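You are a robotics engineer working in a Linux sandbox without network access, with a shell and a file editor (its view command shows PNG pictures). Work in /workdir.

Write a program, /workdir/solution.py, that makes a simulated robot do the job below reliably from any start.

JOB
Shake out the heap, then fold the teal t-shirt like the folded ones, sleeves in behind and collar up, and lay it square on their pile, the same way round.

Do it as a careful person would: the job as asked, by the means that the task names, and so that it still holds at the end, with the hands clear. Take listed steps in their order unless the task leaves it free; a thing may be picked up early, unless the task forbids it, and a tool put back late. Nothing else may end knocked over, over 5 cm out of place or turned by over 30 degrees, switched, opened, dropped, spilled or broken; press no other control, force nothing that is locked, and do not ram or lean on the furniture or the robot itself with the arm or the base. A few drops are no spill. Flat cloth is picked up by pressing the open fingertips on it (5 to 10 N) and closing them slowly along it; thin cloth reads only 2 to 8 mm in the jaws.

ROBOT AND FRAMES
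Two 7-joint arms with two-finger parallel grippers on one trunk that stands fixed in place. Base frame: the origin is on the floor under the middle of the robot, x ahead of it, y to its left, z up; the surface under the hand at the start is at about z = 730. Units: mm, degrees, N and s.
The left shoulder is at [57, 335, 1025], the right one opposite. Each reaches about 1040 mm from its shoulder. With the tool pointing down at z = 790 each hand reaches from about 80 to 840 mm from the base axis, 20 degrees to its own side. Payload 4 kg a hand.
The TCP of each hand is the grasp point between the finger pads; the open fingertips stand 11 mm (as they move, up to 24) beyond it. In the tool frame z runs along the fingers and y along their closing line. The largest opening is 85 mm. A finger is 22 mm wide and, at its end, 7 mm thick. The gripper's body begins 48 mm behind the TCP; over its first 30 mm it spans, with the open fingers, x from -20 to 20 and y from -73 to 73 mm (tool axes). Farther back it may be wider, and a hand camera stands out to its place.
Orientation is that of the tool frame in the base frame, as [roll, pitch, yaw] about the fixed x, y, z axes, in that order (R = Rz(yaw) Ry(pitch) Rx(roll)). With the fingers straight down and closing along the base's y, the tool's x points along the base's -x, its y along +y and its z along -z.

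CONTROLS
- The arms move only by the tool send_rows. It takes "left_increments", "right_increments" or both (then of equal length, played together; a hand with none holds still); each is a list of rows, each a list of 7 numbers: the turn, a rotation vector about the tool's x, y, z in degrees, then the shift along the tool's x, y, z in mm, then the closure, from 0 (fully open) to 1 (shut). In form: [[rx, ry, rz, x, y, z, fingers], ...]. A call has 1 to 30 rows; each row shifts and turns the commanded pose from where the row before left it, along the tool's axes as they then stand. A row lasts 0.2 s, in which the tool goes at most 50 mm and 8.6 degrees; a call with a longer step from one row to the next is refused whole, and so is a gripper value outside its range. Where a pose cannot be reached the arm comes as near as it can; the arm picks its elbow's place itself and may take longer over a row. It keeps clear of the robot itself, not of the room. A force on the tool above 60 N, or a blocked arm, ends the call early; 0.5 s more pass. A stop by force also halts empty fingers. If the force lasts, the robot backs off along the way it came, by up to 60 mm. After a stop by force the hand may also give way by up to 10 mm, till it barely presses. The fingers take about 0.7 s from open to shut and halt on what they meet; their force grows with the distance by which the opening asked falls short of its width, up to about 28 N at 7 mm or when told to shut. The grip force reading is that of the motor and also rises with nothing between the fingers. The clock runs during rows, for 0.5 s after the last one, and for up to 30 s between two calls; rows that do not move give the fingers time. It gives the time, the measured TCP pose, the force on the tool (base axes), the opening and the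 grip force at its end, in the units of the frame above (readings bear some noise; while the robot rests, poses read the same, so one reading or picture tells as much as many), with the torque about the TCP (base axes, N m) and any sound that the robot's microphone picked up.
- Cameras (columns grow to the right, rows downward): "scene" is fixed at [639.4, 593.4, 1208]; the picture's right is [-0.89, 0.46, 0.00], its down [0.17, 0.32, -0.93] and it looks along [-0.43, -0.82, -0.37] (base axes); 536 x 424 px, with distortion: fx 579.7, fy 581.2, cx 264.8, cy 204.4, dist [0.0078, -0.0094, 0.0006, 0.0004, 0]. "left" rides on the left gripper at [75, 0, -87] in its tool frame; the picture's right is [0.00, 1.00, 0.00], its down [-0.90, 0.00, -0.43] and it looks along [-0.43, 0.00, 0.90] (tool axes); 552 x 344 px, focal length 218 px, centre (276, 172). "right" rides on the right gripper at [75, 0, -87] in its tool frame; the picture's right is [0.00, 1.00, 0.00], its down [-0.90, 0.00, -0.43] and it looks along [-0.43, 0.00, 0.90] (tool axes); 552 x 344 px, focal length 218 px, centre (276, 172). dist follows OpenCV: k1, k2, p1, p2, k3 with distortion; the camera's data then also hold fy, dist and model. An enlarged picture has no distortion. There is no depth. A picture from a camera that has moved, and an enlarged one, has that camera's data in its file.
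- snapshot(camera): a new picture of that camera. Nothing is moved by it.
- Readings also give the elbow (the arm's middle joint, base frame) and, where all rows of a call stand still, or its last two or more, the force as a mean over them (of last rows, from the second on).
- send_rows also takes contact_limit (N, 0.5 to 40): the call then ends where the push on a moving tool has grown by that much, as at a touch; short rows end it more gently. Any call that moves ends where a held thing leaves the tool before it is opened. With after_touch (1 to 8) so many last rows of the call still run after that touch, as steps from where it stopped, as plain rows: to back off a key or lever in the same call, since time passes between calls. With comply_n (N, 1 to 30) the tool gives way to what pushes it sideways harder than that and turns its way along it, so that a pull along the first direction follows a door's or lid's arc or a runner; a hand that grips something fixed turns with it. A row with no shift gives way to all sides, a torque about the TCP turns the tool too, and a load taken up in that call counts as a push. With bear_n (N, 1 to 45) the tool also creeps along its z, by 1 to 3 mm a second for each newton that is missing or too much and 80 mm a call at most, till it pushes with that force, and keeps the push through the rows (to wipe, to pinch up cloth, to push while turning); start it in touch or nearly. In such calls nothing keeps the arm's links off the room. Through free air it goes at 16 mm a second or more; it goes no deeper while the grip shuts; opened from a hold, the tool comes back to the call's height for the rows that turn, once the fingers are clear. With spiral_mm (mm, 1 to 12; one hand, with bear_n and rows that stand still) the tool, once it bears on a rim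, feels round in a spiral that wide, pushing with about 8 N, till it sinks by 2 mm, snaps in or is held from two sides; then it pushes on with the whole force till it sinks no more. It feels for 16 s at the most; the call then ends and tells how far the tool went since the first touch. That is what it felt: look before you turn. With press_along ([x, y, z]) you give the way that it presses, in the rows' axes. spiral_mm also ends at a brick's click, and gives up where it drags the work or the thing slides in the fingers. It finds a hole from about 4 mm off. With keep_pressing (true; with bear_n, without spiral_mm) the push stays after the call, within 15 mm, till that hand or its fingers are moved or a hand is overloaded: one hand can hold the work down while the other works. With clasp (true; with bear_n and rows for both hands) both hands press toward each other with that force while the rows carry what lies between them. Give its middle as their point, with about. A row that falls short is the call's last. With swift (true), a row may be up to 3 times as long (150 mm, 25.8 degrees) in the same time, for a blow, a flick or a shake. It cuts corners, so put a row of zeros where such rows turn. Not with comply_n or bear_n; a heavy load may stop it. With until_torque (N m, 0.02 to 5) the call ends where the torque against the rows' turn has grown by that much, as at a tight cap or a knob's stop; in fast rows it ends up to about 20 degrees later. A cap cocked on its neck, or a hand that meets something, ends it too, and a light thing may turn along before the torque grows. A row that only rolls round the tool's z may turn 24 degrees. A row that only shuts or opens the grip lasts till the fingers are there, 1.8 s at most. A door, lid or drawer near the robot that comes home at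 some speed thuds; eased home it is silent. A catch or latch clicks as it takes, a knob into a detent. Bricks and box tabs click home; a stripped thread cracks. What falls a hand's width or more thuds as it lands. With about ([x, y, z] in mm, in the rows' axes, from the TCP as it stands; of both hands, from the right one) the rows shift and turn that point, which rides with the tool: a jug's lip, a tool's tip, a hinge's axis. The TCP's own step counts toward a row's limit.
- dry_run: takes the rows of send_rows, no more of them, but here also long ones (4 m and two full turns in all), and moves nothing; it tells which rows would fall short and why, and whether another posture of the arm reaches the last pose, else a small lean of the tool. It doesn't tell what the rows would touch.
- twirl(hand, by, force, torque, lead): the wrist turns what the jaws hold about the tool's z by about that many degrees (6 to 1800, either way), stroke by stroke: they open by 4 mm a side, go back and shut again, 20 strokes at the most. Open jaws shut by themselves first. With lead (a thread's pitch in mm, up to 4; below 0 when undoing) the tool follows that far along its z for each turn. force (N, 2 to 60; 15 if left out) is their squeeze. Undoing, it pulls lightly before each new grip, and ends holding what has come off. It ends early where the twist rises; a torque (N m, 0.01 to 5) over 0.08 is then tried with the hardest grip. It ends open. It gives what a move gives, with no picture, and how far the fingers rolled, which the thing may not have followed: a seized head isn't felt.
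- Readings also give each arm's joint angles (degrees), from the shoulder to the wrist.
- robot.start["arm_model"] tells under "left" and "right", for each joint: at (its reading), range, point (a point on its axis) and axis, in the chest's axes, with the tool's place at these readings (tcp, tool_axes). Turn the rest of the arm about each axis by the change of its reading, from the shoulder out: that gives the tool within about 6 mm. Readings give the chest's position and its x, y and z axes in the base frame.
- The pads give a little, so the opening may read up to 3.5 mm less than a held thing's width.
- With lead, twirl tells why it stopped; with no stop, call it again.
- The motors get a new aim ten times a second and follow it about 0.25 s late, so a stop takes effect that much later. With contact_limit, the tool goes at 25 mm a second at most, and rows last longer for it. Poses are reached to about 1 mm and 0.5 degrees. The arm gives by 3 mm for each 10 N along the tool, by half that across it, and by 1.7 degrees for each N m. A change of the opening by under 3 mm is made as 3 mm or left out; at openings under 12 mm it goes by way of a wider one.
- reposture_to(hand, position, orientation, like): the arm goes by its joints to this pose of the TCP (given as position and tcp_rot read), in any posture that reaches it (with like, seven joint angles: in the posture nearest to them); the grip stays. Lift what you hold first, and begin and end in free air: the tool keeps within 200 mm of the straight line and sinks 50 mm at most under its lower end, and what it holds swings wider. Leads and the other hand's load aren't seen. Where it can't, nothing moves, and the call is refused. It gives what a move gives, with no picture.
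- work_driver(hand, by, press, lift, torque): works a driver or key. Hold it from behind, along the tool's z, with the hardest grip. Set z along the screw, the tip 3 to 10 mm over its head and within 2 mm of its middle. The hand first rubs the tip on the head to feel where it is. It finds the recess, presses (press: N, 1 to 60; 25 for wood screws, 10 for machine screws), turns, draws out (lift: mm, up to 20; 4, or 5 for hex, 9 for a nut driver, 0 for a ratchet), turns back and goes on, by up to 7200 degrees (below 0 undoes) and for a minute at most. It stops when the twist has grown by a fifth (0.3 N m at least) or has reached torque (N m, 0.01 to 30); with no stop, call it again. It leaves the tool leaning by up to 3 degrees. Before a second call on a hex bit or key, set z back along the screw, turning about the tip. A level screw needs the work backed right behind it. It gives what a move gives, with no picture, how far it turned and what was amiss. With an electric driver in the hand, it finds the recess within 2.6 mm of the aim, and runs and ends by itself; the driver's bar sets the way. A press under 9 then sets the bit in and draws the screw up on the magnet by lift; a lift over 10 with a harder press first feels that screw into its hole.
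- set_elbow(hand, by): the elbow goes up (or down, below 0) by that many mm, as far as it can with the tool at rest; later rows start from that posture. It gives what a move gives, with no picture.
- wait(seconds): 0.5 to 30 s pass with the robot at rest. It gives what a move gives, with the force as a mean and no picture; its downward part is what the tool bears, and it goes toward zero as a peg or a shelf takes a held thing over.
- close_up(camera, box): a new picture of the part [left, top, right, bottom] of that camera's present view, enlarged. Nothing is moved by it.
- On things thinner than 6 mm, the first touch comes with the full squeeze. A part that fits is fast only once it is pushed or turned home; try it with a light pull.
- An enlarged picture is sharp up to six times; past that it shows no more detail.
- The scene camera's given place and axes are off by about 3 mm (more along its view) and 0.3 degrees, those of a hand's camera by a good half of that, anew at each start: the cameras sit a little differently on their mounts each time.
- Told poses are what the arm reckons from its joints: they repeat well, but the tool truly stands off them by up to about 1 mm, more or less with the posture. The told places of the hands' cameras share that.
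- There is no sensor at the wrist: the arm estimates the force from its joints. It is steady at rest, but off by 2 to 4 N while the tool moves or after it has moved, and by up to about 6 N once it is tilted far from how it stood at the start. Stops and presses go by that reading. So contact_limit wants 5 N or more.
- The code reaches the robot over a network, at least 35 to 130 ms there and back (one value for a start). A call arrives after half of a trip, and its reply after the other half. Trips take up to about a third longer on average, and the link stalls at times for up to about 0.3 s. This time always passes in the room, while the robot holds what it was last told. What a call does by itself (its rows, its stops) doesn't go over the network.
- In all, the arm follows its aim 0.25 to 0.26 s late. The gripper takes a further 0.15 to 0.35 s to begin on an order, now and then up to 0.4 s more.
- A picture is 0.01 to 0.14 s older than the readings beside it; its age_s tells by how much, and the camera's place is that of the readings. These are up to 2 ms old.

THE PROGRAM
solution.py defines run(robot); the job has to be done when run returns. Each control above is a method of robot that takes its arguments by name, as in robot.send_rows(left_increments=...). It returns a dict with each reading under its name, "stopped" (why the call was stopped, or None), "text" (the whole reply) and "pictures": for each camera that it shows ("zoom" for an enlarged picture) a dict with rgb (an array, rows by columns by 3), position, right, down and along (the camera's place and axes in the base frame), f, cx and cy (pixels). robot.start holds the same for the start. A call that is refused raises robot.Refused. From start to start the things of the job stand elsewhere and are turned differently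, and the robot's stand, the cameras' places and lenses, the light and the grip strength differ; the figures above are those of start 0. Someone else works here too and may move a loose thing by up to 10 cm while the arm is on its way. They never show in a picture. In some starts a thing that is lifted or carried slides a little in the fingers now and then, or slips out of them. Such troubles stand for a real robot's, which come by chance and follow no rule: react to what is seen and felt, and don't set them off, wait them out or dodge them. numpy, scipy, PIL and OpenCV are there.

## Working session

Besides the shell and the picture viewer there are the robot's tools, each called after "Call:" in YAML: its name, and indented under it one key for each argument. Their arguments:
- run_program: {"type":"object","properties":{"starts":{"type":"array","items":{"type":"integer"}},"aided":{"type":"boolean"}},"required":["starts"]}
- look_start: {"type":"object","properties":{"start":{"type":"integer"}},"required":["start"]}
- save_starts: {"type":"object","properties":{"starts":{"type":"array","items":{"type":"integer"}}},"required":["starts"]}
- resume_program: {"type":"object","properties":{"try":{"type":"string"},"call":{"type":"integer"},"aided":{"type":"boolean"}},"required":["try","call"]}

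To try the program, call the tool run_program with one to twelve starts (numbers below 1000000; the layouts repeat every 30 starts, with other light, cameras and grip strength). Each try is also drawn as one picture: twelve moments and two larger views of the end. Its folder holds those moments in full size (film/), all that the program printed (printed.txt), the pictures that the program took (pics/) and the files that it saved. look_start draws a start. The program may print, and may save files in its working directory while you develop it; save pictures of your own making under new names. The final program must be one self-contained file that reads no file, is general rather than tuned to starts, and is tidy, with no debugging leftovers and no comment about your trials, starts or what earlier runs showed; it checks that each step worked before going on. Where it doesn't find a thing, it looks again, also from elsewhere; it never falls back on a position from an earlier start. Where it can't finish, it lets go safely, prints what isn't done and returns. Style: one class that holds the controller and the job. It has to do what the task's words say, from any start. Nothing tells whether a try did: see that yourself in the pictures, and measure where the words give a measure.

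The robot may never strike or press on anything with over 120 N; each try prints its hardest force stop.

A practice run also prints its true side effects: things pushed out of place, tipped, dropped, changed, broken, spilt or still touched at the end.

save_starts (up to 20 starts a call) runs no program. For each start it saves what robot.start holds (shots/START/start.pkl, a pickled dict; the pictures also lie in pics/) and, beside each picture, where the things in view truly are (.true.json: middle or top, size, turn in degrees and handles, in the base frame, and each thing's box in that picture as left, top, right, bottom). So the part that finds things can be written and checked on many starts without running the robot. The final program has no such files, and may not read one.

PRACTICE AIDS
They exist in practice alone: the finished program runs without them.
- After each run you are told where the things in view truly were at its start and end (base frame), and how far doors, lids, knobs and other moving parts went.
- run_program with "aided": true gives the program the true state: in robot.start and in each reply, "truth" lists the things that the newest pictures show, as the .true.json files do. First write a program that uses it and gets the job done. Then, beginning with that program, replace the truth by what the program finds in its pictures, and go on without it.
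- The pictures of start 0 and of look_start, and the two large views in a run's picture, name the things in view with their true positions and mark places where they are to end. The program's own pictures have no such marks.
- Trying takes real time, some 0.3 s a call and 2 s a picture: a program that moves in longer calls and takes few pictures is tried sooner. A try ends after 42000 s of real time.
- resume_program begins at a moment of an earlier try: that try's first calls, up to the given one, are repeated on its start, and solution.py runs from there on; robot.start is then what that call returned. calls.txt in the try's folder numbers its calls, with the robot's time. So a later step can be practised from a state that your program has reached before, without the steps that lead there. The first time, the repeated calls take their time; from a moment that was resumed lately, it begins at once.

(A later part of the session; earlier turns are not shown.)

Call:
run_program:
  starts: [0]
  aided: true

```text
start 0: the program ran to its end; ended at 28 s after 17 calls; force stops 0; side effects: fair tee is still touched; picture: runs/004_start0/film.png
truly, at the start (base frame, mm): teal t-shirt middle [446.0, 8.0, 774.0], its own corners (two of the hem, then the upper outer ends) [[540.0, 15.0, 733.0], [436.0, -11.0, 732.0], [527.0, 133.0, 742.0], [515.0, -52.0, 731.0]], the middle of its top edge [337.0, 39.0, 734.0], 12% lying open; folded purple t-shirt middle [466.0, 400.0, 759.0], turned -86.0 degrees; folded grey t-shirt middle [482.0, 408.0, 739.0], turned -89.0 degrees
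truly, at the end (base frame, mm): teal t-shirt middle [457.0, -76.0, 1086.0], its own corners (two of the hem, then the upper outer ends) [[558.0, -23.0, 1055.0], [460.0, -76.0, 1089.0], [465.0, -63.0, 914.0], [536.0, -90.0, 905.0]], the middle of its top edge [436.0, -121.0, 897.0], 10% lying open; folded purple t-shirt middle [466.0, 400.0, 759.0], turned -86.0 degrees; folded grey t-shirt middle [482.0, 408.0, 739.0], turned -89.0 degrees
None
[{'name': 'teal t-shirt', 'centre': [457.0, -76.0, 1086.0], 'corners': [[347.0, -82.0, 1212.0], [474.0, -191.0, 930.0], [579.0, -67.0, 1036.0], [498.0, 17.0, 1123.0]], 'top_z': 1265.0, 'own_corners': [[560.0, -23.0, 1055.0], [460.0, -76.0, 1089.0], [465.0, -63.0, 914.0], [536.0, -90.0, 905.0]], 'lies_open': 0.1, 'neck': [435.0, -121.0, 897.0]}, {'name': 'folded purple t-shirt', 'centre': [466.0, 400.0, 759.0], 'size': [286.0, 372.0, 20.0], 'yaw': -86.0, 'tilt': 0, 'foot_top_z': [750.0, 769.0]}, {'name': 'folded grey t-shirt', 'centre': [482.0, 408.0, 739.0], 'size': [286.0, 372.0, 20.0], 'yaw': -89.0, 'tilt': 0, 'foot_top_z': [726.0, 752.0]}]
[ 462.3 c  21.7] snap | l [446.0, 449.8, 1151.5] [-115.2, -0.1, 179.9] F[-1.9, 2.3, -0.1] w85.1 g0.1 r [446.1, -63.0, 1236.6] [179.7, 0.3, 179.9] F[0.6, 1.0, -1.9] w10.3 g26.0 None
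[{'name': 'teal t-shirt', 'centre': [457.0, -76.0, 1086.0], 'corners': [[347.0, -82.0, 1212.0], [474.0, -191.0, 929.0], [579.0, -67.0, 1035.0], [497.0, 16.0, 1122.0]], 'top_z': 1264.0, 'own_corners': [[557.0, -23.0, 1054.0], [460.0, -76.0, 1088.0], [465.0, -63.0, 914.0], [536.0, -90.0, 904.0]], 'lies_open': 0.1, 'neck': [436.0, -120.0, 897.0]}, {'name': 'folded purple t-shirt', 'centre': [466.0, 400.0, 759.0], 'size': [286.0, 372.0, 20.0], 'yaw': -86.0, 'tilt': 0, 'foot_top_z': [750.0, 769.0]}, {'name': 'folded grey t-shirt', 'centre': [482.0, 408.0, 739.0], 'size': [286.0, 372.0, 20.0], 'yaw': -89.0, 'tilt': 0, 'foot_top_z': [726.0, 752.0]}]
[ 466.8 c  21.7] snap | l [446.0, 449.8, 1151.5] [-115.2, -0.1, 179.9] F[-1.9, 2.3, -0.1] w85.1 g0.1 r [446.1, -63.0, 1236.6] [179.7, 0.3, 179.9] F[0.6, 1.0, -1.9] w10.3 g26.0 None
[{'name': 'teal t-shirt', 'centre': [457.0, -76.0, 1086.0], 'corners': [[347.0, -82.0, 1212.0], [475.0, -191.0, 929.0], [579.0, -67.0, 1035.0], [498.0, 16.0, 1122.0]], 'top_z': 1264.0, 'own_corners': [[559.0, -23.0, 1055.0], [460.0, -76.0, 1089.0], [465.0, -63.0, 914.0], [536.0, -90.0, 905.0]], 'lies_open': 0.1, 'neck': [436.0, -120.0, 897.0]}, {'name': 'folded purple t-shirt', 'centre': [466.0, 400.0, 759.0], 'size': [286.0, 372.0, 20.0], 'yaw': -86.0, 'tilt': 0, 'foot_top_z': [750.0, 769.0]}, {'name': 'folded grey t-shirt', 'centre': [482.0, 408.0, 739.0], 'size': [286.0, 372.0, 20.0], 'yaw': -89.0, 'tilt': 0, 'foot_top_z': [726.0, 752.0]}]
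[ 592.6 c  27.8] wait | l [446.3, 450.6, 1150.2] [-115.1, -0.1, 179.9] F[-1.4, 2.2, 0.5] w85.1 g0.2 r [446.0, -63.3, 1236.2] [179.8, 0.3, 179.9] F[0.5, 0.1, -0.4] w10.3 g26.4 None
```

```bash
cd /workdir; cat runs/004_start0/printed.txt | cut -c1-400; cat runs/004_start0/calls.txt; ls -R runs/004_start0
```

```text
[{'name': 'teal t-shirt', 'centre': [446.0, 8.0, 774.0], 'corners': [[338.0, 79.0, 740.0], [383.0, -68.0, 791.0], [536.0, -63.0, 733.0], [512.0, 153.0, 737.0]], 'top_z': 874.0, 'own_corners': [[540.0, 15.0, 733.0], [436.0, -11.0, 732.0], [527.0, 133.0, 742.0], [515.0, -52.0, 731.0]], 'lies_open': 0.12, 'neck': [337.0, 39.0, 734.0]}, {'name': 'folded purple t-shirt', 'centre': [466.0, 400.0, 759.0]
[   7.2 c   2.2] move | l [408.3, 246.9, 1229.3] [179.8, -7.5, 180.0] F[-1.1, 0.7, -3.1] w85.1 g0.1 r [437.2, -224.1, 1219.9] [-180.0, -8.0, 179.9] F[1.2, 1.9, -1.1] w85.1 g0.0 None
clock: 2.2
left_position: [408.3, 246.9, 1229.3]
left_tcp_rot: [179.8, -7.5, 180.0]
left_wrist_force: [-1.1, 0.7, -3.1]
left_ft_torque: [-0.14, -0.15, 0.07]
left_grip_width: 85.1
left_finger_force: 0.1
left_joint angles: [-18.6, 20.0, -52.9, 55.8, 13.4, 117.7, 152.2]
left_elbow: [189.0, 382.1, 1422.1]
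left hand out of reach, approached as far as the arm can: row 4 (row 4: joint 6 at its end (1 is at the shoulder); short by 20.0 mm and 1.0 degrees)
right_position: [437.2, -224.1, 1219.9]
right_tcp_rot: [-180.0, -8.0, 179.9]
right_wrist_force: [1.2, 1.9, -1.1]
right_ft_torque: [-0.28, 0.13, -0.05]
right_grip_width: 85.1
right_finger_force: 0.0
right_joint angles: [-3.5, 21.7, -32.8, 51.0, 8.8, 117.4, 155.4]
right_elbow: [211.9, -345.8, 1416.9]
right hand out of reach, approached as far as the arm can: row 4 (row 4: joint 6 at its end (1 is at the shoulder); short by 7.0 mm and 0.0 degrees)
left joints allow a turn about the tool's z of: [20.0, -350.0]
right joints allow a turn about the tool's z of: [340.0, -20.0]
chest position: [0.1, -0.1, 1024.8]
chest axes: [[1.0, 0.0, 0.0], [0.0, 1.0, 0.0], [0.0, 0.0, 1.0]]
dict_keys(['stopped', 'text', 'clock', 'left_position', 'left_tcp_rot', 'left_wrist_force', 'left_ft_torque', 'left_grip_width', 'left_finger_force', 'left_joint angles', 'left_elbow', 'left hand out of reach, approached as far as the arm can', 'right_position', 'right_tcp_rot', 'right_wrist_force', 'right_ft_torque', 'right_grip_width', 'right_finger_force', 'right_joint angles', 'right_elbow', '
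[{'name': 'teal t-shirt', 'centre': [446.0, 8.0, 774.0], 'corners': [[338.0, 79.0, 740.0], [383.0, -68.0, 791.0], [536.0, -63.0, 733.0], [512.0, 153.0, 737.0]], 'top_z': 874.0, 'own_corners': [[540.0, 15.0, 733.0], [436.0, -11.0, 732.0], [527.0, 133.0, 742.0], [515.0, -52.0, 731.0]], 'lies_open': 0.12, 'neck': [337.0, 39.0, 734.0]}]
[   8.2 c   2.2] snap | l [408.3, 246.9, 1229.3] [179.8, -7.5, 180.0] F[-1.1, 0.7, -3.1] w85.1 g0.1 r [437.2, -224.1, 1219.9] [-180.0, -8.0, 179.9] F[1.2, 1.9, -1.1] w85.1 g0.0 None
[   8.9 c   2.2] snap | l [408.3, 246.9, 1229.3] [179.8, -7.5, 180.0] F[-1.1, 0.7, -3.1] w85.1 g0.1 r [437.2, -224.1, 1219.9] [-180.0, -8.0, 179.9] F[1.2, 1.9, -1.1] w85.1 g0.0 None
taken
dict_keys(['stopped', 'text', 'taken', 'truth', 'pictures']) dict_keys(['right'])
[   9.7 c   2.2] close | l [408.3, 246.9, 1229.3] [179.8, -7.5, 180.0] F[-1.1, 0.7, -3.1] w85.1 g0.1 r [437.2, -224.1, 1219.9] [-180.0, -8.0, 179.9] F[1.2, 1.9, -1.1] w85.1 g0.0 None
2.00 times; it has an f, cx and cy of its own
{'position': array([ 345.4,  247.1, 1325.9]), 'right': array([0.002 , 1.    , 0.0028]), 'down': array([ 0.9515, -0.0028,  0.3075]), 'along': array([ 0.3075,  0.002 , -0.9515]), 'f': 435.0, 'cx': 276.0, 'cy': 264.0, 'age_s': 0.029, 'rgb': (344, 552, 3)}
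[  10.5 c   2.2] close | l [408.3, 246.9, 1229.3] [179.8, -7.5, 180.0] F[-1.1, 0.7, -3.1] w85.1 g0.1 r [437.2, -224.1, 1219.9] [-180.0, -8.0, 179.9] F[1.2, 1.9, -1.1] w85.1 g0.0 None
1.00 times; it has an f, cx and cy of its own
{'position': array([ 345.4,  247.1, 1325.9]), 'right': array([0.002 , 1.    , 0.0028]), 'down': array([ 0.9515, -0.0028,  0.3075]), 'along': array([ 0.3075,  0.002 , -0.9515]), 'f': 217.5, 'cx': 276.0, 'cy': 172.0, 'age_s': 0.036, 'rgb': (344, 552, 3)}
[  17.3 c   5.3] move | l [470.9, 399.2, 1050.0] [-179.9, -24.9, 180.0] F[-0.6, 1.8, -1.3] w85.1 g0.2 r [445.1, -150.1, 1100.2] [179.8, -0.2, -179.8] F[0.2, -0.8, -1.6] w85.1 g0.0 None
[  25.5 c   7.9] move | l [420.0, 400.9, 1225.8] [-179.8, -6.5, -179.7] F[-0.6, -0.4, -0.6] w85.1 g0.2 r [446.8, -25.6, 975.4] [-179.9, 0.0, -179.9] F[0.7, 0.5, 0.6] w85.1 g0.0 None
[  57.5 c   9.7] move | l [419.8, 400.6, 1225.7] [-179.8, -6.5, -179.7] F[0.0, 0.3, -0.6] w85.1 g0.1 r [446.6, 0.5, 800.1] [179.8, 0.0, 179.7] F[0.9, -1.3, 2.6] w85.1 g0.7 None
[ 227.8 c  13.9] move | l [419.5, 399.9, 1225.6] [-179.8, -6.5, -179.7] F[0.3, 0.4, -0.4] w85.1 g0.0 r [446.4, 0.3, 800.7] [180.0, 0.1, 179.8] F[1.7, 1.3, 3.5] w10.8 g28.4 None
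[ 389.1 c  19.3] move | l [419.6, 399.8, 1225.6] [-179.8, -6.5, -179.7] F[0.2, 0.0, -0.5] w85.1 g0.1 r [445.9, -62.6, 1236.0] [179.8, 0.3, 179.9] F[0.8, -0.6, -1.3] w10.3 g26.2 None
[ 454.0 c  21.7] move | l [446.0, 449.8, 1151.5] [-115.2, -0.1, 179.9] F[-1.9, 2.3, -0.1] w85.1 g0.1 r [446.1, -63.0, 1236.6] [179.7, 0.3, 179.9] F[0.6, 1.0, -1.9] w10.3 g26.0 None
[ 458.1 c  21.7] snap | l [446.0, 449.8, 1151.5] [-115.2, -0.1, 179.9] F[-1.9, 2.3, -0.1] w85.1 g0.1 r [446.1, -63.0, 1236.6] [179.7, 0.3, 179.9] F[0.6, 1.0, -1.9] w10.3 g26.0 None
[{'name': 'teal t-shirt', 'centre': [457.0, -76.0, 1086.0], 'corners': [[347.0, -82.0, 1212.0], [474.0, -191.0, 930.0], [579.0, -67.0, 1036.0], [498.0, 17.0, 1123.0]], 'top_z': 1265.0, 'own_corners': [[560.0, -23.0, 1055.0], [460.0, -76.0, 1089.0], [465.0, -63.0, 914.0], [536.0, -90.0, 905.0]], 'lies_open': 0.1, 'neck': [435.0, -121.0, 897.0]}, {'name': 'folded purple t-shirt', 'centre': [466.0, 4
[ 462.3 c  21.7] snap | l [446.0, 449.8, 1151.5] [-115.2, -0.1, 179.9] F[-1.9, 2.3, -0.1] w85.1 g0.1 r [446.1, -63.0, 1236.6] [179.7, 0.3, 179.9] F[0.6, 1.0, -1.9] w10.3 g26.0 None
[{'name': 'teal t-shirt', 'centre': [457.0, -76.0, 1086.0], 'corners': [[347.0, -82.0, 1212.0], [474.0, -191.0, 929.0], [579.0, -67.0, 1035.0], [497.0, 16.0, 1122.0]], 'top_z': 1264.0, 'own_corners': [[557.0, -23.0, 1054.0], [460.0, -76.0, 1088.0], [465.0, -63.0, 914.0], [536.0, -90.0, 904.0]], 'lies_open': 0.1, 'neck': [436.0, -120.0, 897.0]}, {'name': 'folded purple t-shirt', 'centre': [466.0, 4
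[ 466.8 c  21.7] snap | l [446.0, 449.8, 1151.5] [-115.2, -0.1, 179.9] F[-1.9, 2.3, -0.1] w85.1 g0.1 r [446.1, -63.0, 1236.6] [179.7, 0.3, 179.9] F[0.6, 1.0, -1.9] w10.3 g26.0 None
[{'name': 'teal t-shirt', 'centre': [457.0, -76.0, 1086.0], 'corners': [[347.0, -82.0, 1212.0], [475.0, -191.0, 929.0], [579.0, -67.0, 1035.0], [498.0, 16.0, 1122.0]], 'top_z': 1264.0, 'own_corners': [[559.0, -23.0, 1055.0], [460.0, -76.0, 1089.0], [465.0, -63.0, 914.0], [536.0, -90.0, 905.0]], 'lies_open': 0.1, 'neck': [436.0, -120.0, 897.0]}, {'name': 'folded purple t-shirt', 'centre': [466.0, 4
[ 592.6 c  27.8] wait | l [446.3, 450.6, 1150.2] [-115.1, -0.1, 179.9] F[-1.4, 2.2, 0.5] w85.1 g0.2 r [446.0, -63.3, 1236.2] [179.8, 0.3, 179.9] F[0.5, 0.1, -0.4] w10.3 g26.4 None
1 2.2 s send_rows
2 2.4 s snapshot
3 2.5 s snapshot
4 2.6 s close_up
5 2.8 s close_up
6 5.3 s send_rows
7 5.5 s snapshot
8 7.9 s send_rows
9 9.7 s send_rows
10 9.8 s snapshot
11 13.9 s send_rows
12 19.3 s send_rows
13 21.7 s send_rows
14 21.9 s snapshot
15 22.0 s snapshot
16 22.2 s snapshot
17 27.8 s wait
runs/004_start0:
calls.txt
film
film.png
pics
printed.txt
solution.py

runs/004_start0/film:
00_0s.png
01_5s.png
02_5s.png
03_14s.png
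04_14s.png
05_19s.png
06_19s.png
07_22s.png
08_22s.png
09_28s.png
10_28s.png
11_28s.png

runs/004_start0/pics:
000_left.json
000_left.png
000_right.json
000_right.png
000_scene.json
000_scene.png
002_left.json
002_left.png
003_right.json
003_right.png
004_zoom.json
004_zoom.png
005_zoom.json
005_zoom.png
008_left.json
008_left.png
011_right.json
011_right.png
017_left.json
017_left.png
018_right.json
018_right.png
019_scene.json
019_scene.png
```

View /workdir/runs/004_start0/film.png

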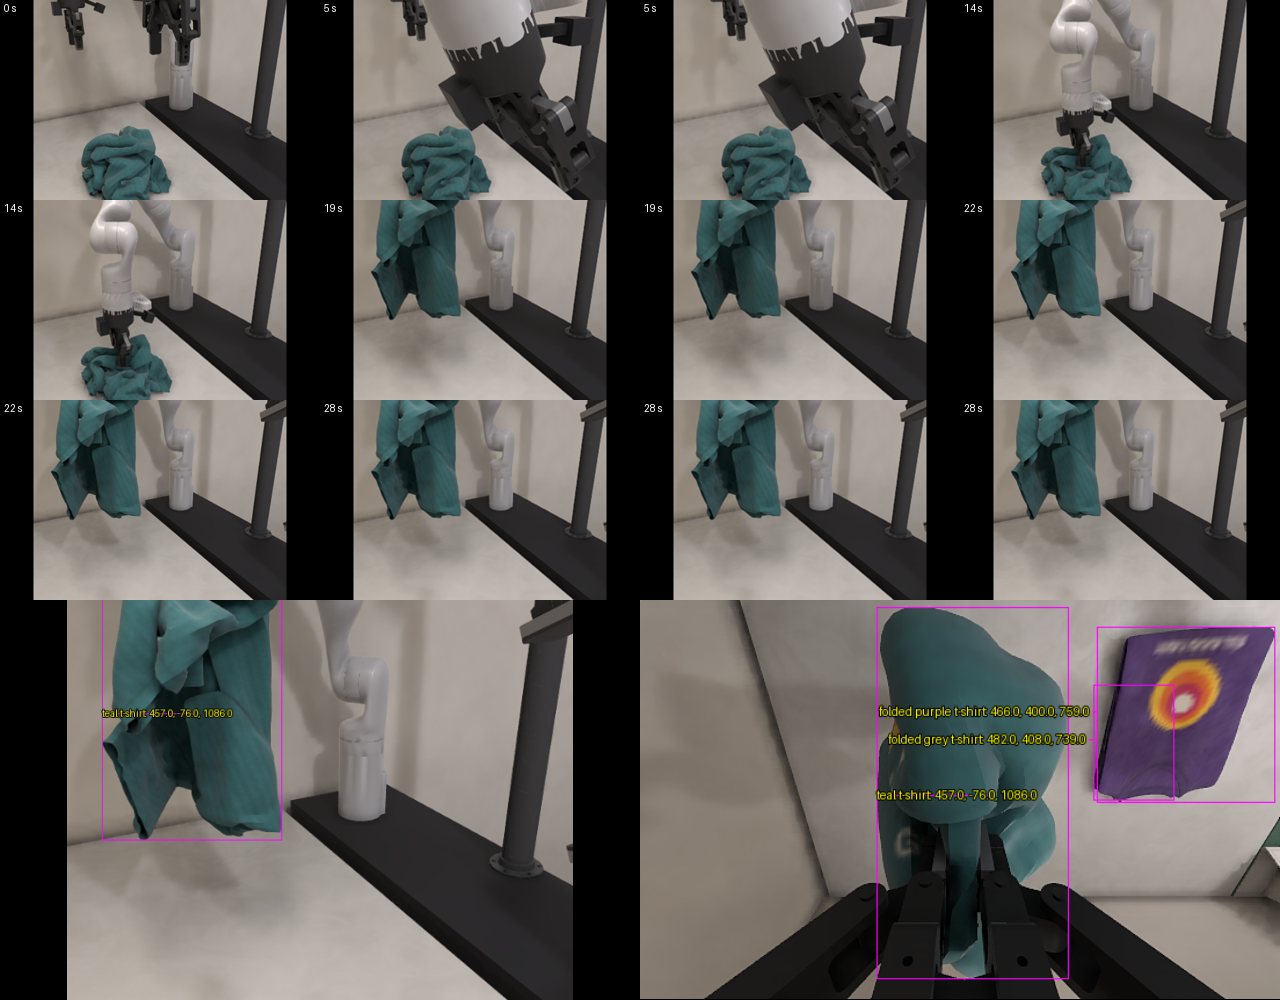

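```bash
cd /workdir; cat > tile.py <<'E'
import sys, cv2, numpy as np, os
def tile(files, out, cols=3, w=None):
    ims=[]
    for f in files:
        im=cv2.imread(f) if isinstance(f,str) else f
        if w: im=cv2.resize(im,(w,int(im.shape[0]*w/im.shape[1])),interpolation=cv2.INTER_AREA if w<im.shape[1] else cv2.INTER_CUBIC)
        im=im.copy()
        if isinstance(f,str): cv2.putText(im,'/'.join(f.split('/')[-3::2]),(4,14),0,0.45,(0,255,255),1)
        ims.append(im)
    H=max(i.shape[0] for i in ims); W=max(i.shape[1] for i in ims)
    rows=(len(ims)+cols-1)//cols
    o=np.zeros((rows*H,cols*W,3),np.uint8)
    for k,im in enumerate(ims):
        o[k//cols*H:k//cols*H+im.shape[0],k%cols*W:k%cols*W+im.shape[1]]=im
    cv2.imwrite(out,o)
if __name__=='__main__':
    tile(sys.argv[4:],sys.argv[1],int(sys.argv[2]),int(sys.argv[3]) or None)
E
P=runs/004_start0/pics; python3 tile.py tmp/a.png 3 0 $P/002_left.png $P/003_right.png $P/004_zoom.png $P/008_left.png $P/011_right.png $P/017_left.png; lscpu | head -40
```

```text
bash: lscpu: command not found
```

View /workdir/tmp/a.png

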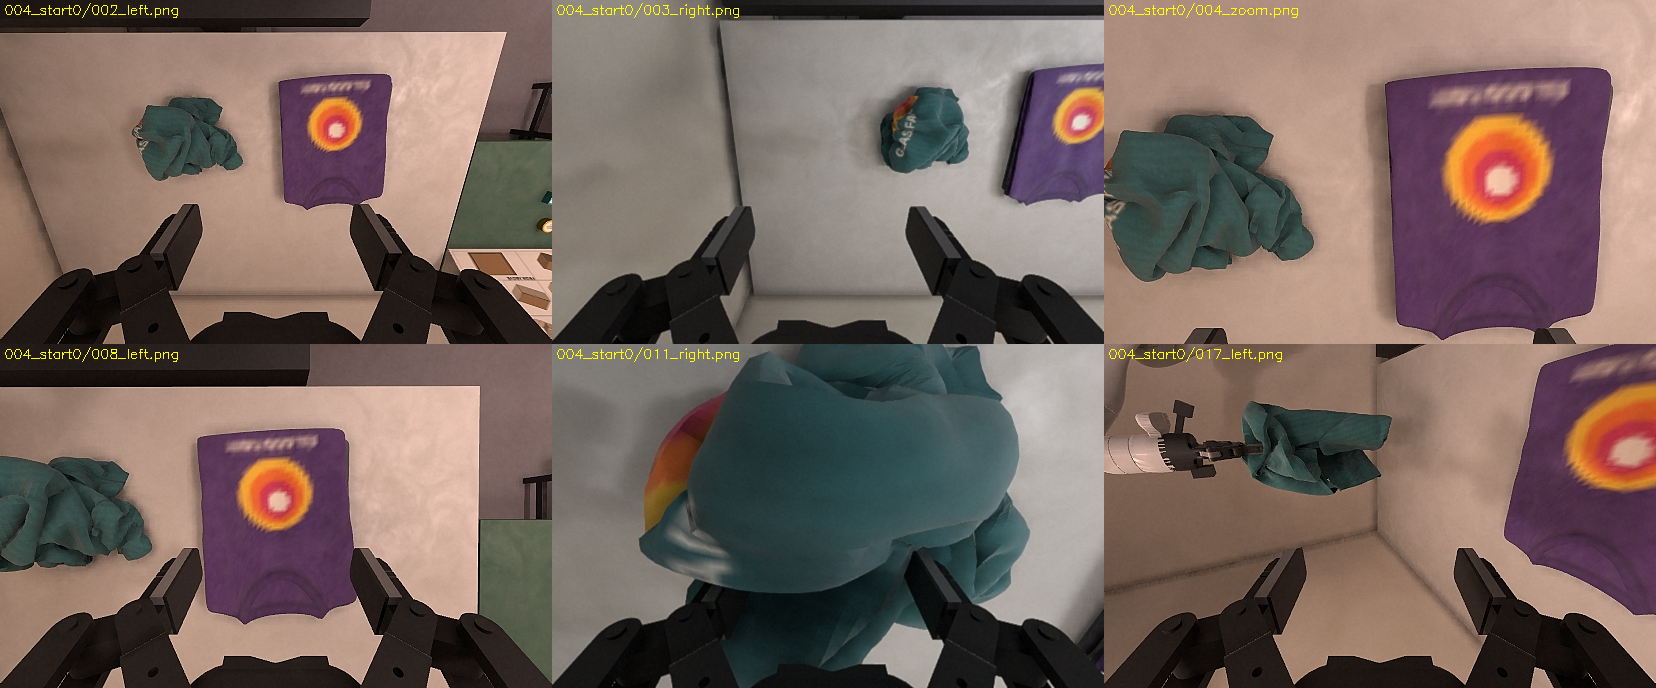

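View /workdir/tmp/a.png

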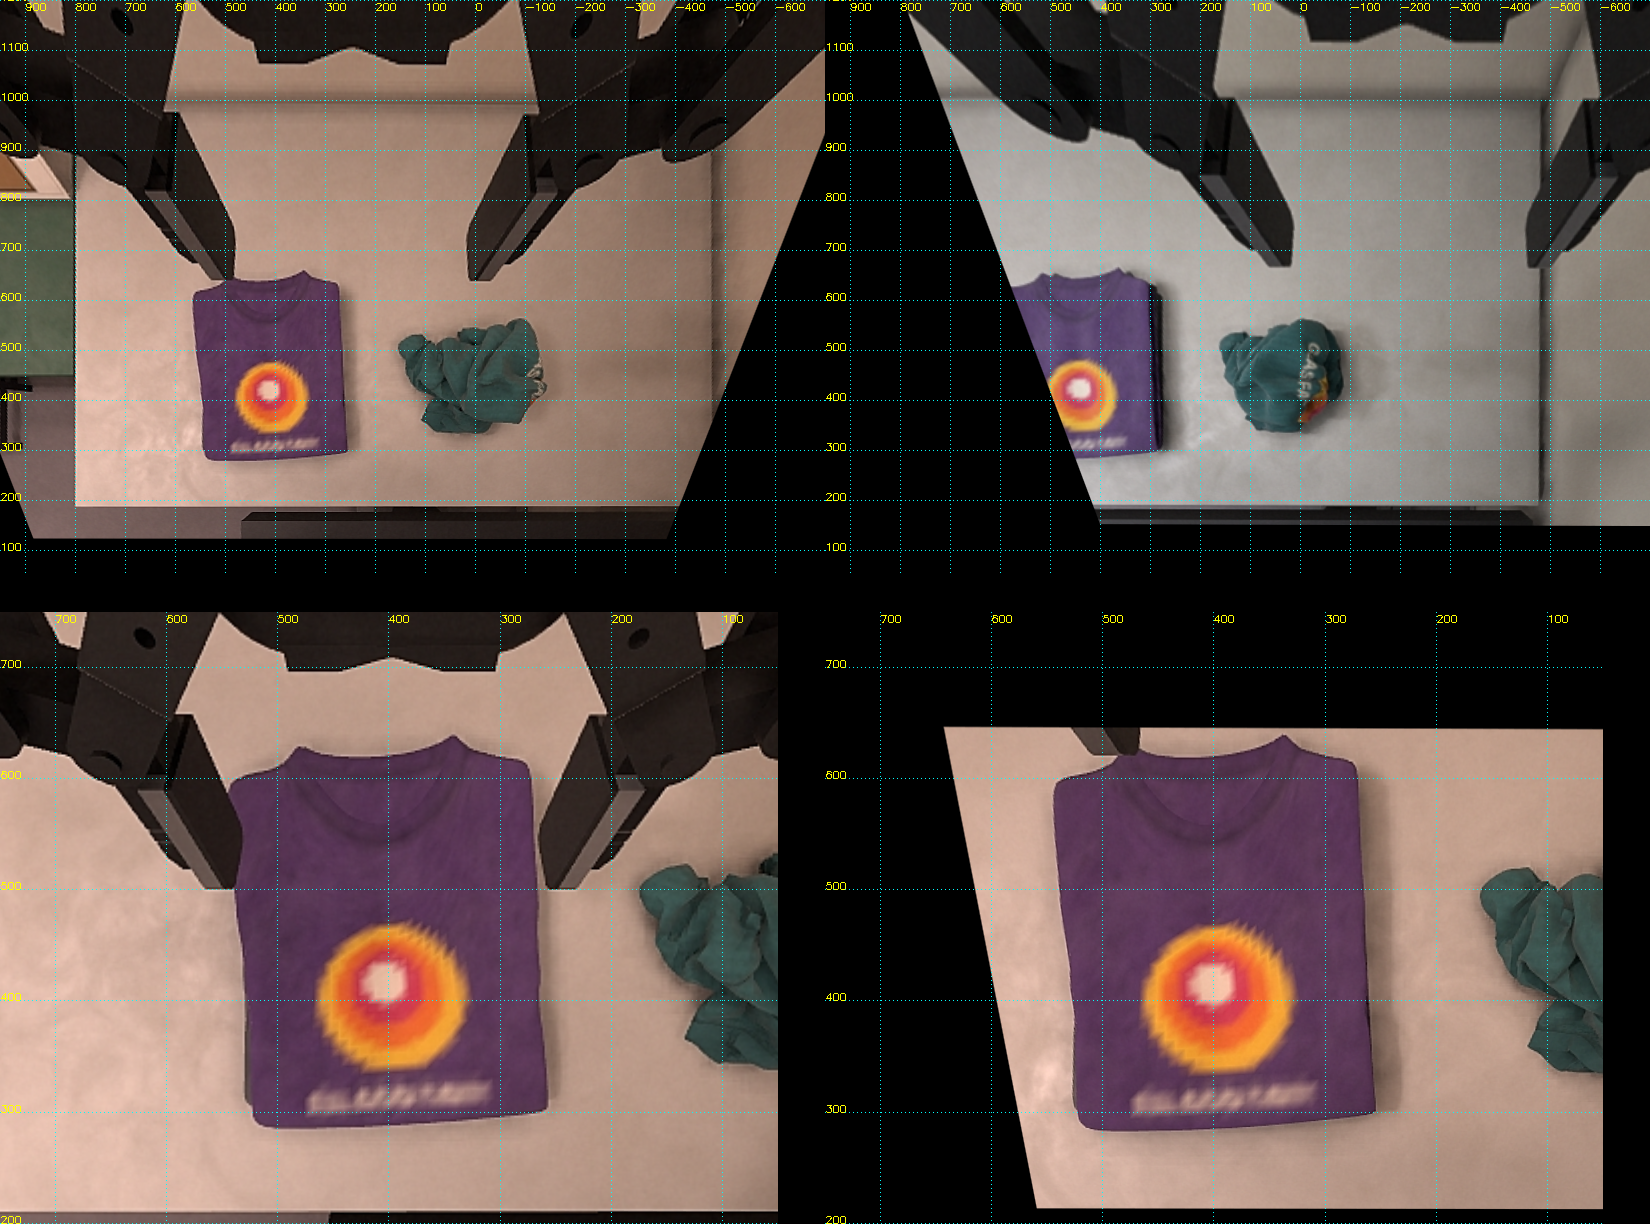

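```bash
cd /workdir; python3 -c "
from vis import *; from tile import tile
ims=[]
for i in range(30):
    a=rect(load(f'shots/{i}/pics/000_right.png'),730,(150,1150),(-700,0),4.0)
    b=rect(load(f'shots/{i}/pics/000_left.png'),730,(150,1150),(500,900),4.0)
    ims.append(np.hstack([b,a]))
tile(ims,'tmp/a.png',6)
"
cat > kin.py <<'E'
import numpy as np, pickle
from scipy.spatial.transform import Rotation as Rot
M=pickle.load(open('/workdir/shots/0/start.pkl','rb'))['arm_model']
CH=np.array([0,0,1024.8])
def rodr(a,t):
    K=np.array([[0,-a[2],a[1]],[a[2],0,-a[0]],[-a[1],a[0],0]])
    return np.eye(3)+np.sin(t)*K+(1-np.cos(t))*K@K
class Arm:
    def __init__(s,h):
        m=M[h]; s.h=h
        s.at=np.array(m['at']); s.rng=np.array(m['range']); s.pt=np.array(m['point'])+CH
        s.ax=np.array(m['axis']); s.ax/=np.linalg.norm(s.ax,axis=1)[:,None]
        s.tcp=np.array(m['tcp'])+CH; s.R=Rot.from_matrix(np.array(m['tool_axes']).T).as_matrix()
    def fk(s,q):
        R=np.eye(3); t=np.zeros(3); P=[];A=[]
        for i in range(7):
            p=R@s.pt[i]+t; a=R@s.ax[i]; P.append(p);A.append(a)
            D=rodr(a,np.radians(q[i]-s.at[i])); R=D@R; t=D@(t-p)+p
        return R@s.tcp+t, R@s.R, np.array(P), np.array(A)
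    def jac(s,q):
        p,R,P,A=s.fk(q)
        return p,R,P,np.vstack([np.cross(A,p-P).T/300,A.T])
    def ik(s,q,pt,Rt,it=30,qref=None,k=0.0):
        q=np.array(q,float)
        for n in range(it):
            p,R,P,J=s.jac(q)
            e=np.r_[(pt-p)/300,Rot.from_matrix(Rt@R.T).as_rotvec()]
            free=np.ones(7,bool)
            for _ in range(3):
                Jf=J*free
                Ji=Jf.T@np.linalg.inv(Jf@Jf.T+1e-4*np.eye(6))
                dq=Ji@e
                if qref is not None and n<it-4: dq+=(np.eye(7)-Ji@Jf)@(k*np.radians(qref-q)*free)
                dq=np.degrees(dq); dq*=min(1,10/max(1e-9,np.abs(dq).max()))
                bad=((q+dq<s.rng[:,0])&(q<=s.rng[:,0]+1e-6))|((q+dq>s.rng[:,1])&(q>=s.rng[:,1]-1e-6))
                if not bad.any(): break
                free&=~bad
            q=np.clip(q+dq,s.rng[:,0],s.rng[:,1])
            if qref is None and np.abs(e).max()<1e-4: break
        p,R,P,A=s.fk(q)
        return q,np.linalg.norm(pt-p),np.degrees(np.linalg.norm(Rot.from_matrix(Rt@R.T).as_rotvec())),P
if __name__=='__main__':
    for i in range(30):
        s=pickle.load(open(f'/workdir/shots/{i}/start.pkl','rb'))
        a=Arm('right'); p,R,P,A=a.fk(s['right_joint angles'])
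        print(i,s['right_joint angles'],s['right_position'],np.round(p-s['right_position'],1),s['right_elbow'],s['left_joint angles'][6])
E
python3 kin.py
```

```text
0 [-28.9, 27.4, -62.1, 82.9, 24.3, 83.9, 146.9] [481.6, -253.2, 1061.2] [-0.4 -0.6  0.2] [220.8, -429.1, 1401.0] 133.4
1 [-4.4, 16.0, -39.2, 78.3, 9.9, 89.3, 146.2] [428.1, -164.9, 1117.4] [-0.3  0.3  0.2] [171.1, -344.9, 1429.9] 154.0
2 [10.1, 21.1, -29.0, 77.9, 10.0, 83.6, 141.4] [446.6, -110.0, 1074.9] [ 0.3  0.3 -0.1] [207.2, -310.1, 1418.9] -158.5
3 [9.6, 19.4, -28.6, 72.8, 9.1, 89.9, 143.2] [444.0, -119.7, 1113.7] [0.1 0.7 0.7] [195.9, -312.9, 1423.1] 154.0
4 [-15.8, 28.1, -50.1, 79.4, 21.4, 82.1, 146.3] [500.6, -211.1, 1048.7] [ 0.4 -0.2  0.1] [245.0, -389.9, 1398.0] 144.3
5 [-1.0, 31.7, -40.0, 72.7, 19.9, 82.4, 143.1] [522.2, -146.7, 1036.7] [-0.1  0.1 -0.4] [276.9, -341.0, 1385.0] 161.4
6 [-6.6, 18.5, -44.0, 83.0, 12.8, 83.6, 142.7] [432.1, -156.4, 1082.3] [ 0.2 -0.7 -0. ] [187.9, -352.1, 1425.1] 156.4
7 [-10.4, 17.2, -46.8, 82.0, 12.5, 86.1, 144.1] [426.9, -169.8, 1098.4] [0.1 0.3 0.4] [177.1, -358.9, 1428.1] 156.8
8 [-5.9, 18.0, -42.1, 84.6, 12.1, 82.0, 143.6] [431.3, -159.5, 1074.6] [ 0.1 -0.1 -0.1] [184.8, -350.1, 1426.0] 148.7
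9 [-1.4, 19.9, -39.1, 85.8, 12.6, 78.7, 141.5] [437.6, -142.9, 1052.5] [-0.6  0.3  0. ] [200.0, -340.1, 1421.9] 151.1
10 [-1.0, 20.6, -39.8, 85.2, 13.2, 78.9, 140.6] [438.4, -137.4, 1051.5] [-0.1  0.2  0.5] [204.3, -339.0, 1420.1] 155.0
11 [-12.1, 18.1, -48.6, 86.2, 13.7, 81.9, 143.1] [426.4, -171.7, 1073.5] [ 0.1 -0.   0.1] [182.0, -364.2, 1426.0] 149.3
12 [-8.6, 17.6, -45.6, 80.8, 12.5, 86.7, 143.6] [429.6, -163.6, 1101.0] [ 0.1 -0.5  0.4] [180.9, -355.8, 1427.0] 155.6
13 [3.2, 21.4, -37.1, 81.5, 12.9, 81.3, 139.8] [443.8, -122.1, 1062.8] [-0.4  0.  -0.1] [210.0, -328.1, 1418.0] 162.2
14 [-8.9, 18.2, -45.0, 86.1, 12.7, 81.1, 143.4] [429.0, -165.1, 1069.4] [-0.1 -0.2 -0.5] [184.0, -356.9, 1426.0] 161.1
15 [14.5, 21.4, -23.4, 79.8, 8.4, 80.6, 142.2] [448.3, -102.2, 1057.5] [-0.  -0.2 -0.3] [207.9, -298.0, 1417.9] 165.7
16 [19.1, 21.4, -18.6, 74.8, 6.7, 84.9, 142.9] [450.5, -91.0, 1080.8] [ 0.2 -0.7 -0.4] [204.9, -285.8, 1416.9] 155.9
17 [2.4, 34.5, -39.0, 72.3, 21.1, 80.3, 140.2] [528.8, -122.8, 1013.6] [ 0.  -0.2 -0. ] [295.0, -326.9, 1374.1] 156.8
18 [10.8, 23.7, -30.0, 82.9, 11.9, 76.5, 138.5] [449.5, -96.9, 1029.9] [ 0.1 -0.2  0.3] [225.0, -304.8, 1411.2] 163.5
19 [-16.5, 19.1, -55.4, 84.0, 15.7, 84.9, 141.3] [425.9, -174.0, 1089.4] [ 0.1  0.1 -0.1] [185.0, -374.9, 1424.0] 139.1
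20 [1.3, 16.9, -34.2, 76.0, 9.4, 89.9, 145.5] [435.0, -150.7, 1120.0] [-0.2 -0.3 -0.6] [179.1, -334.0, 1428.0] 142.8
21 [-21.9, 33.2, -61.9, 83.1, 29.3, 81.0, 139.4] [499.1, -215.1, 1024.7] [-0.1 -0.5 -0. ] [266.1, -421.9, 1379.9] 146.4
22 [3.5, 19.5, -35.0, 77.9, 11.1, 86.0, 142.1] [441.1, -130.8, 1092.5] [ 0.3 -0.5 -0. ] [197.1, -327.8, 1422.9] 140.8
23 [-4.5, 18.7, -42.1, 82.2, 12.5, 83.9, 142.5] [433.9, -151.8, 1083.0] [ 0.2 -0.5 -0.1] [190.0, -347.1, 1424.9] 159.8
24 [-20.8, 33.8, -53.3, 81.4, 27.1, 78.1, 146.7] [526.7, -244.5, 1006.2] [ 0.2 -0.   0.2] [272.0, -419.1, 1376.8] 141.5
25 [-30.9, 21.5, -72.2, 87.5, 20.5, 85.9, 138.5] [413.2, -201.5, 1088.8] [-0.2 -0.3  0. ] [182.9, -414.9, 1417.8] 156.7
26 [-14.9, 17.8, -52.7, 80.4, 13.9, 88.7, 143.1] [424.9, -175.4, 1112.0] [-0.3 -0.1 -0.5] [178.0, -369.0, 1427.1] 140.6
27 [-1.5, 19.8, -38.7, 86.9, 12.5, 77.6, 141.8] [436.3, -144.1, 1046.7] [ 0.1 -0.6  0.2] [199.0, -340.0, 1421.9] 153.5
28 [13.5, 20.0, -24.7, 70.5, 8.2, 91.2, 143.3] [446.7, -109.2, 1119.3] [ 0.1 -0.4 -0.2] [198.9, -303.1, 1421.0] 155.3
29 [13.1, 19.7, -24.3, 74.3, 8.0, 87.6, 143.6] [445.5, -112.2, 1100.2] [0.6 0.  0.2] [197.2, -304.0, 1422.1] 154.1
```

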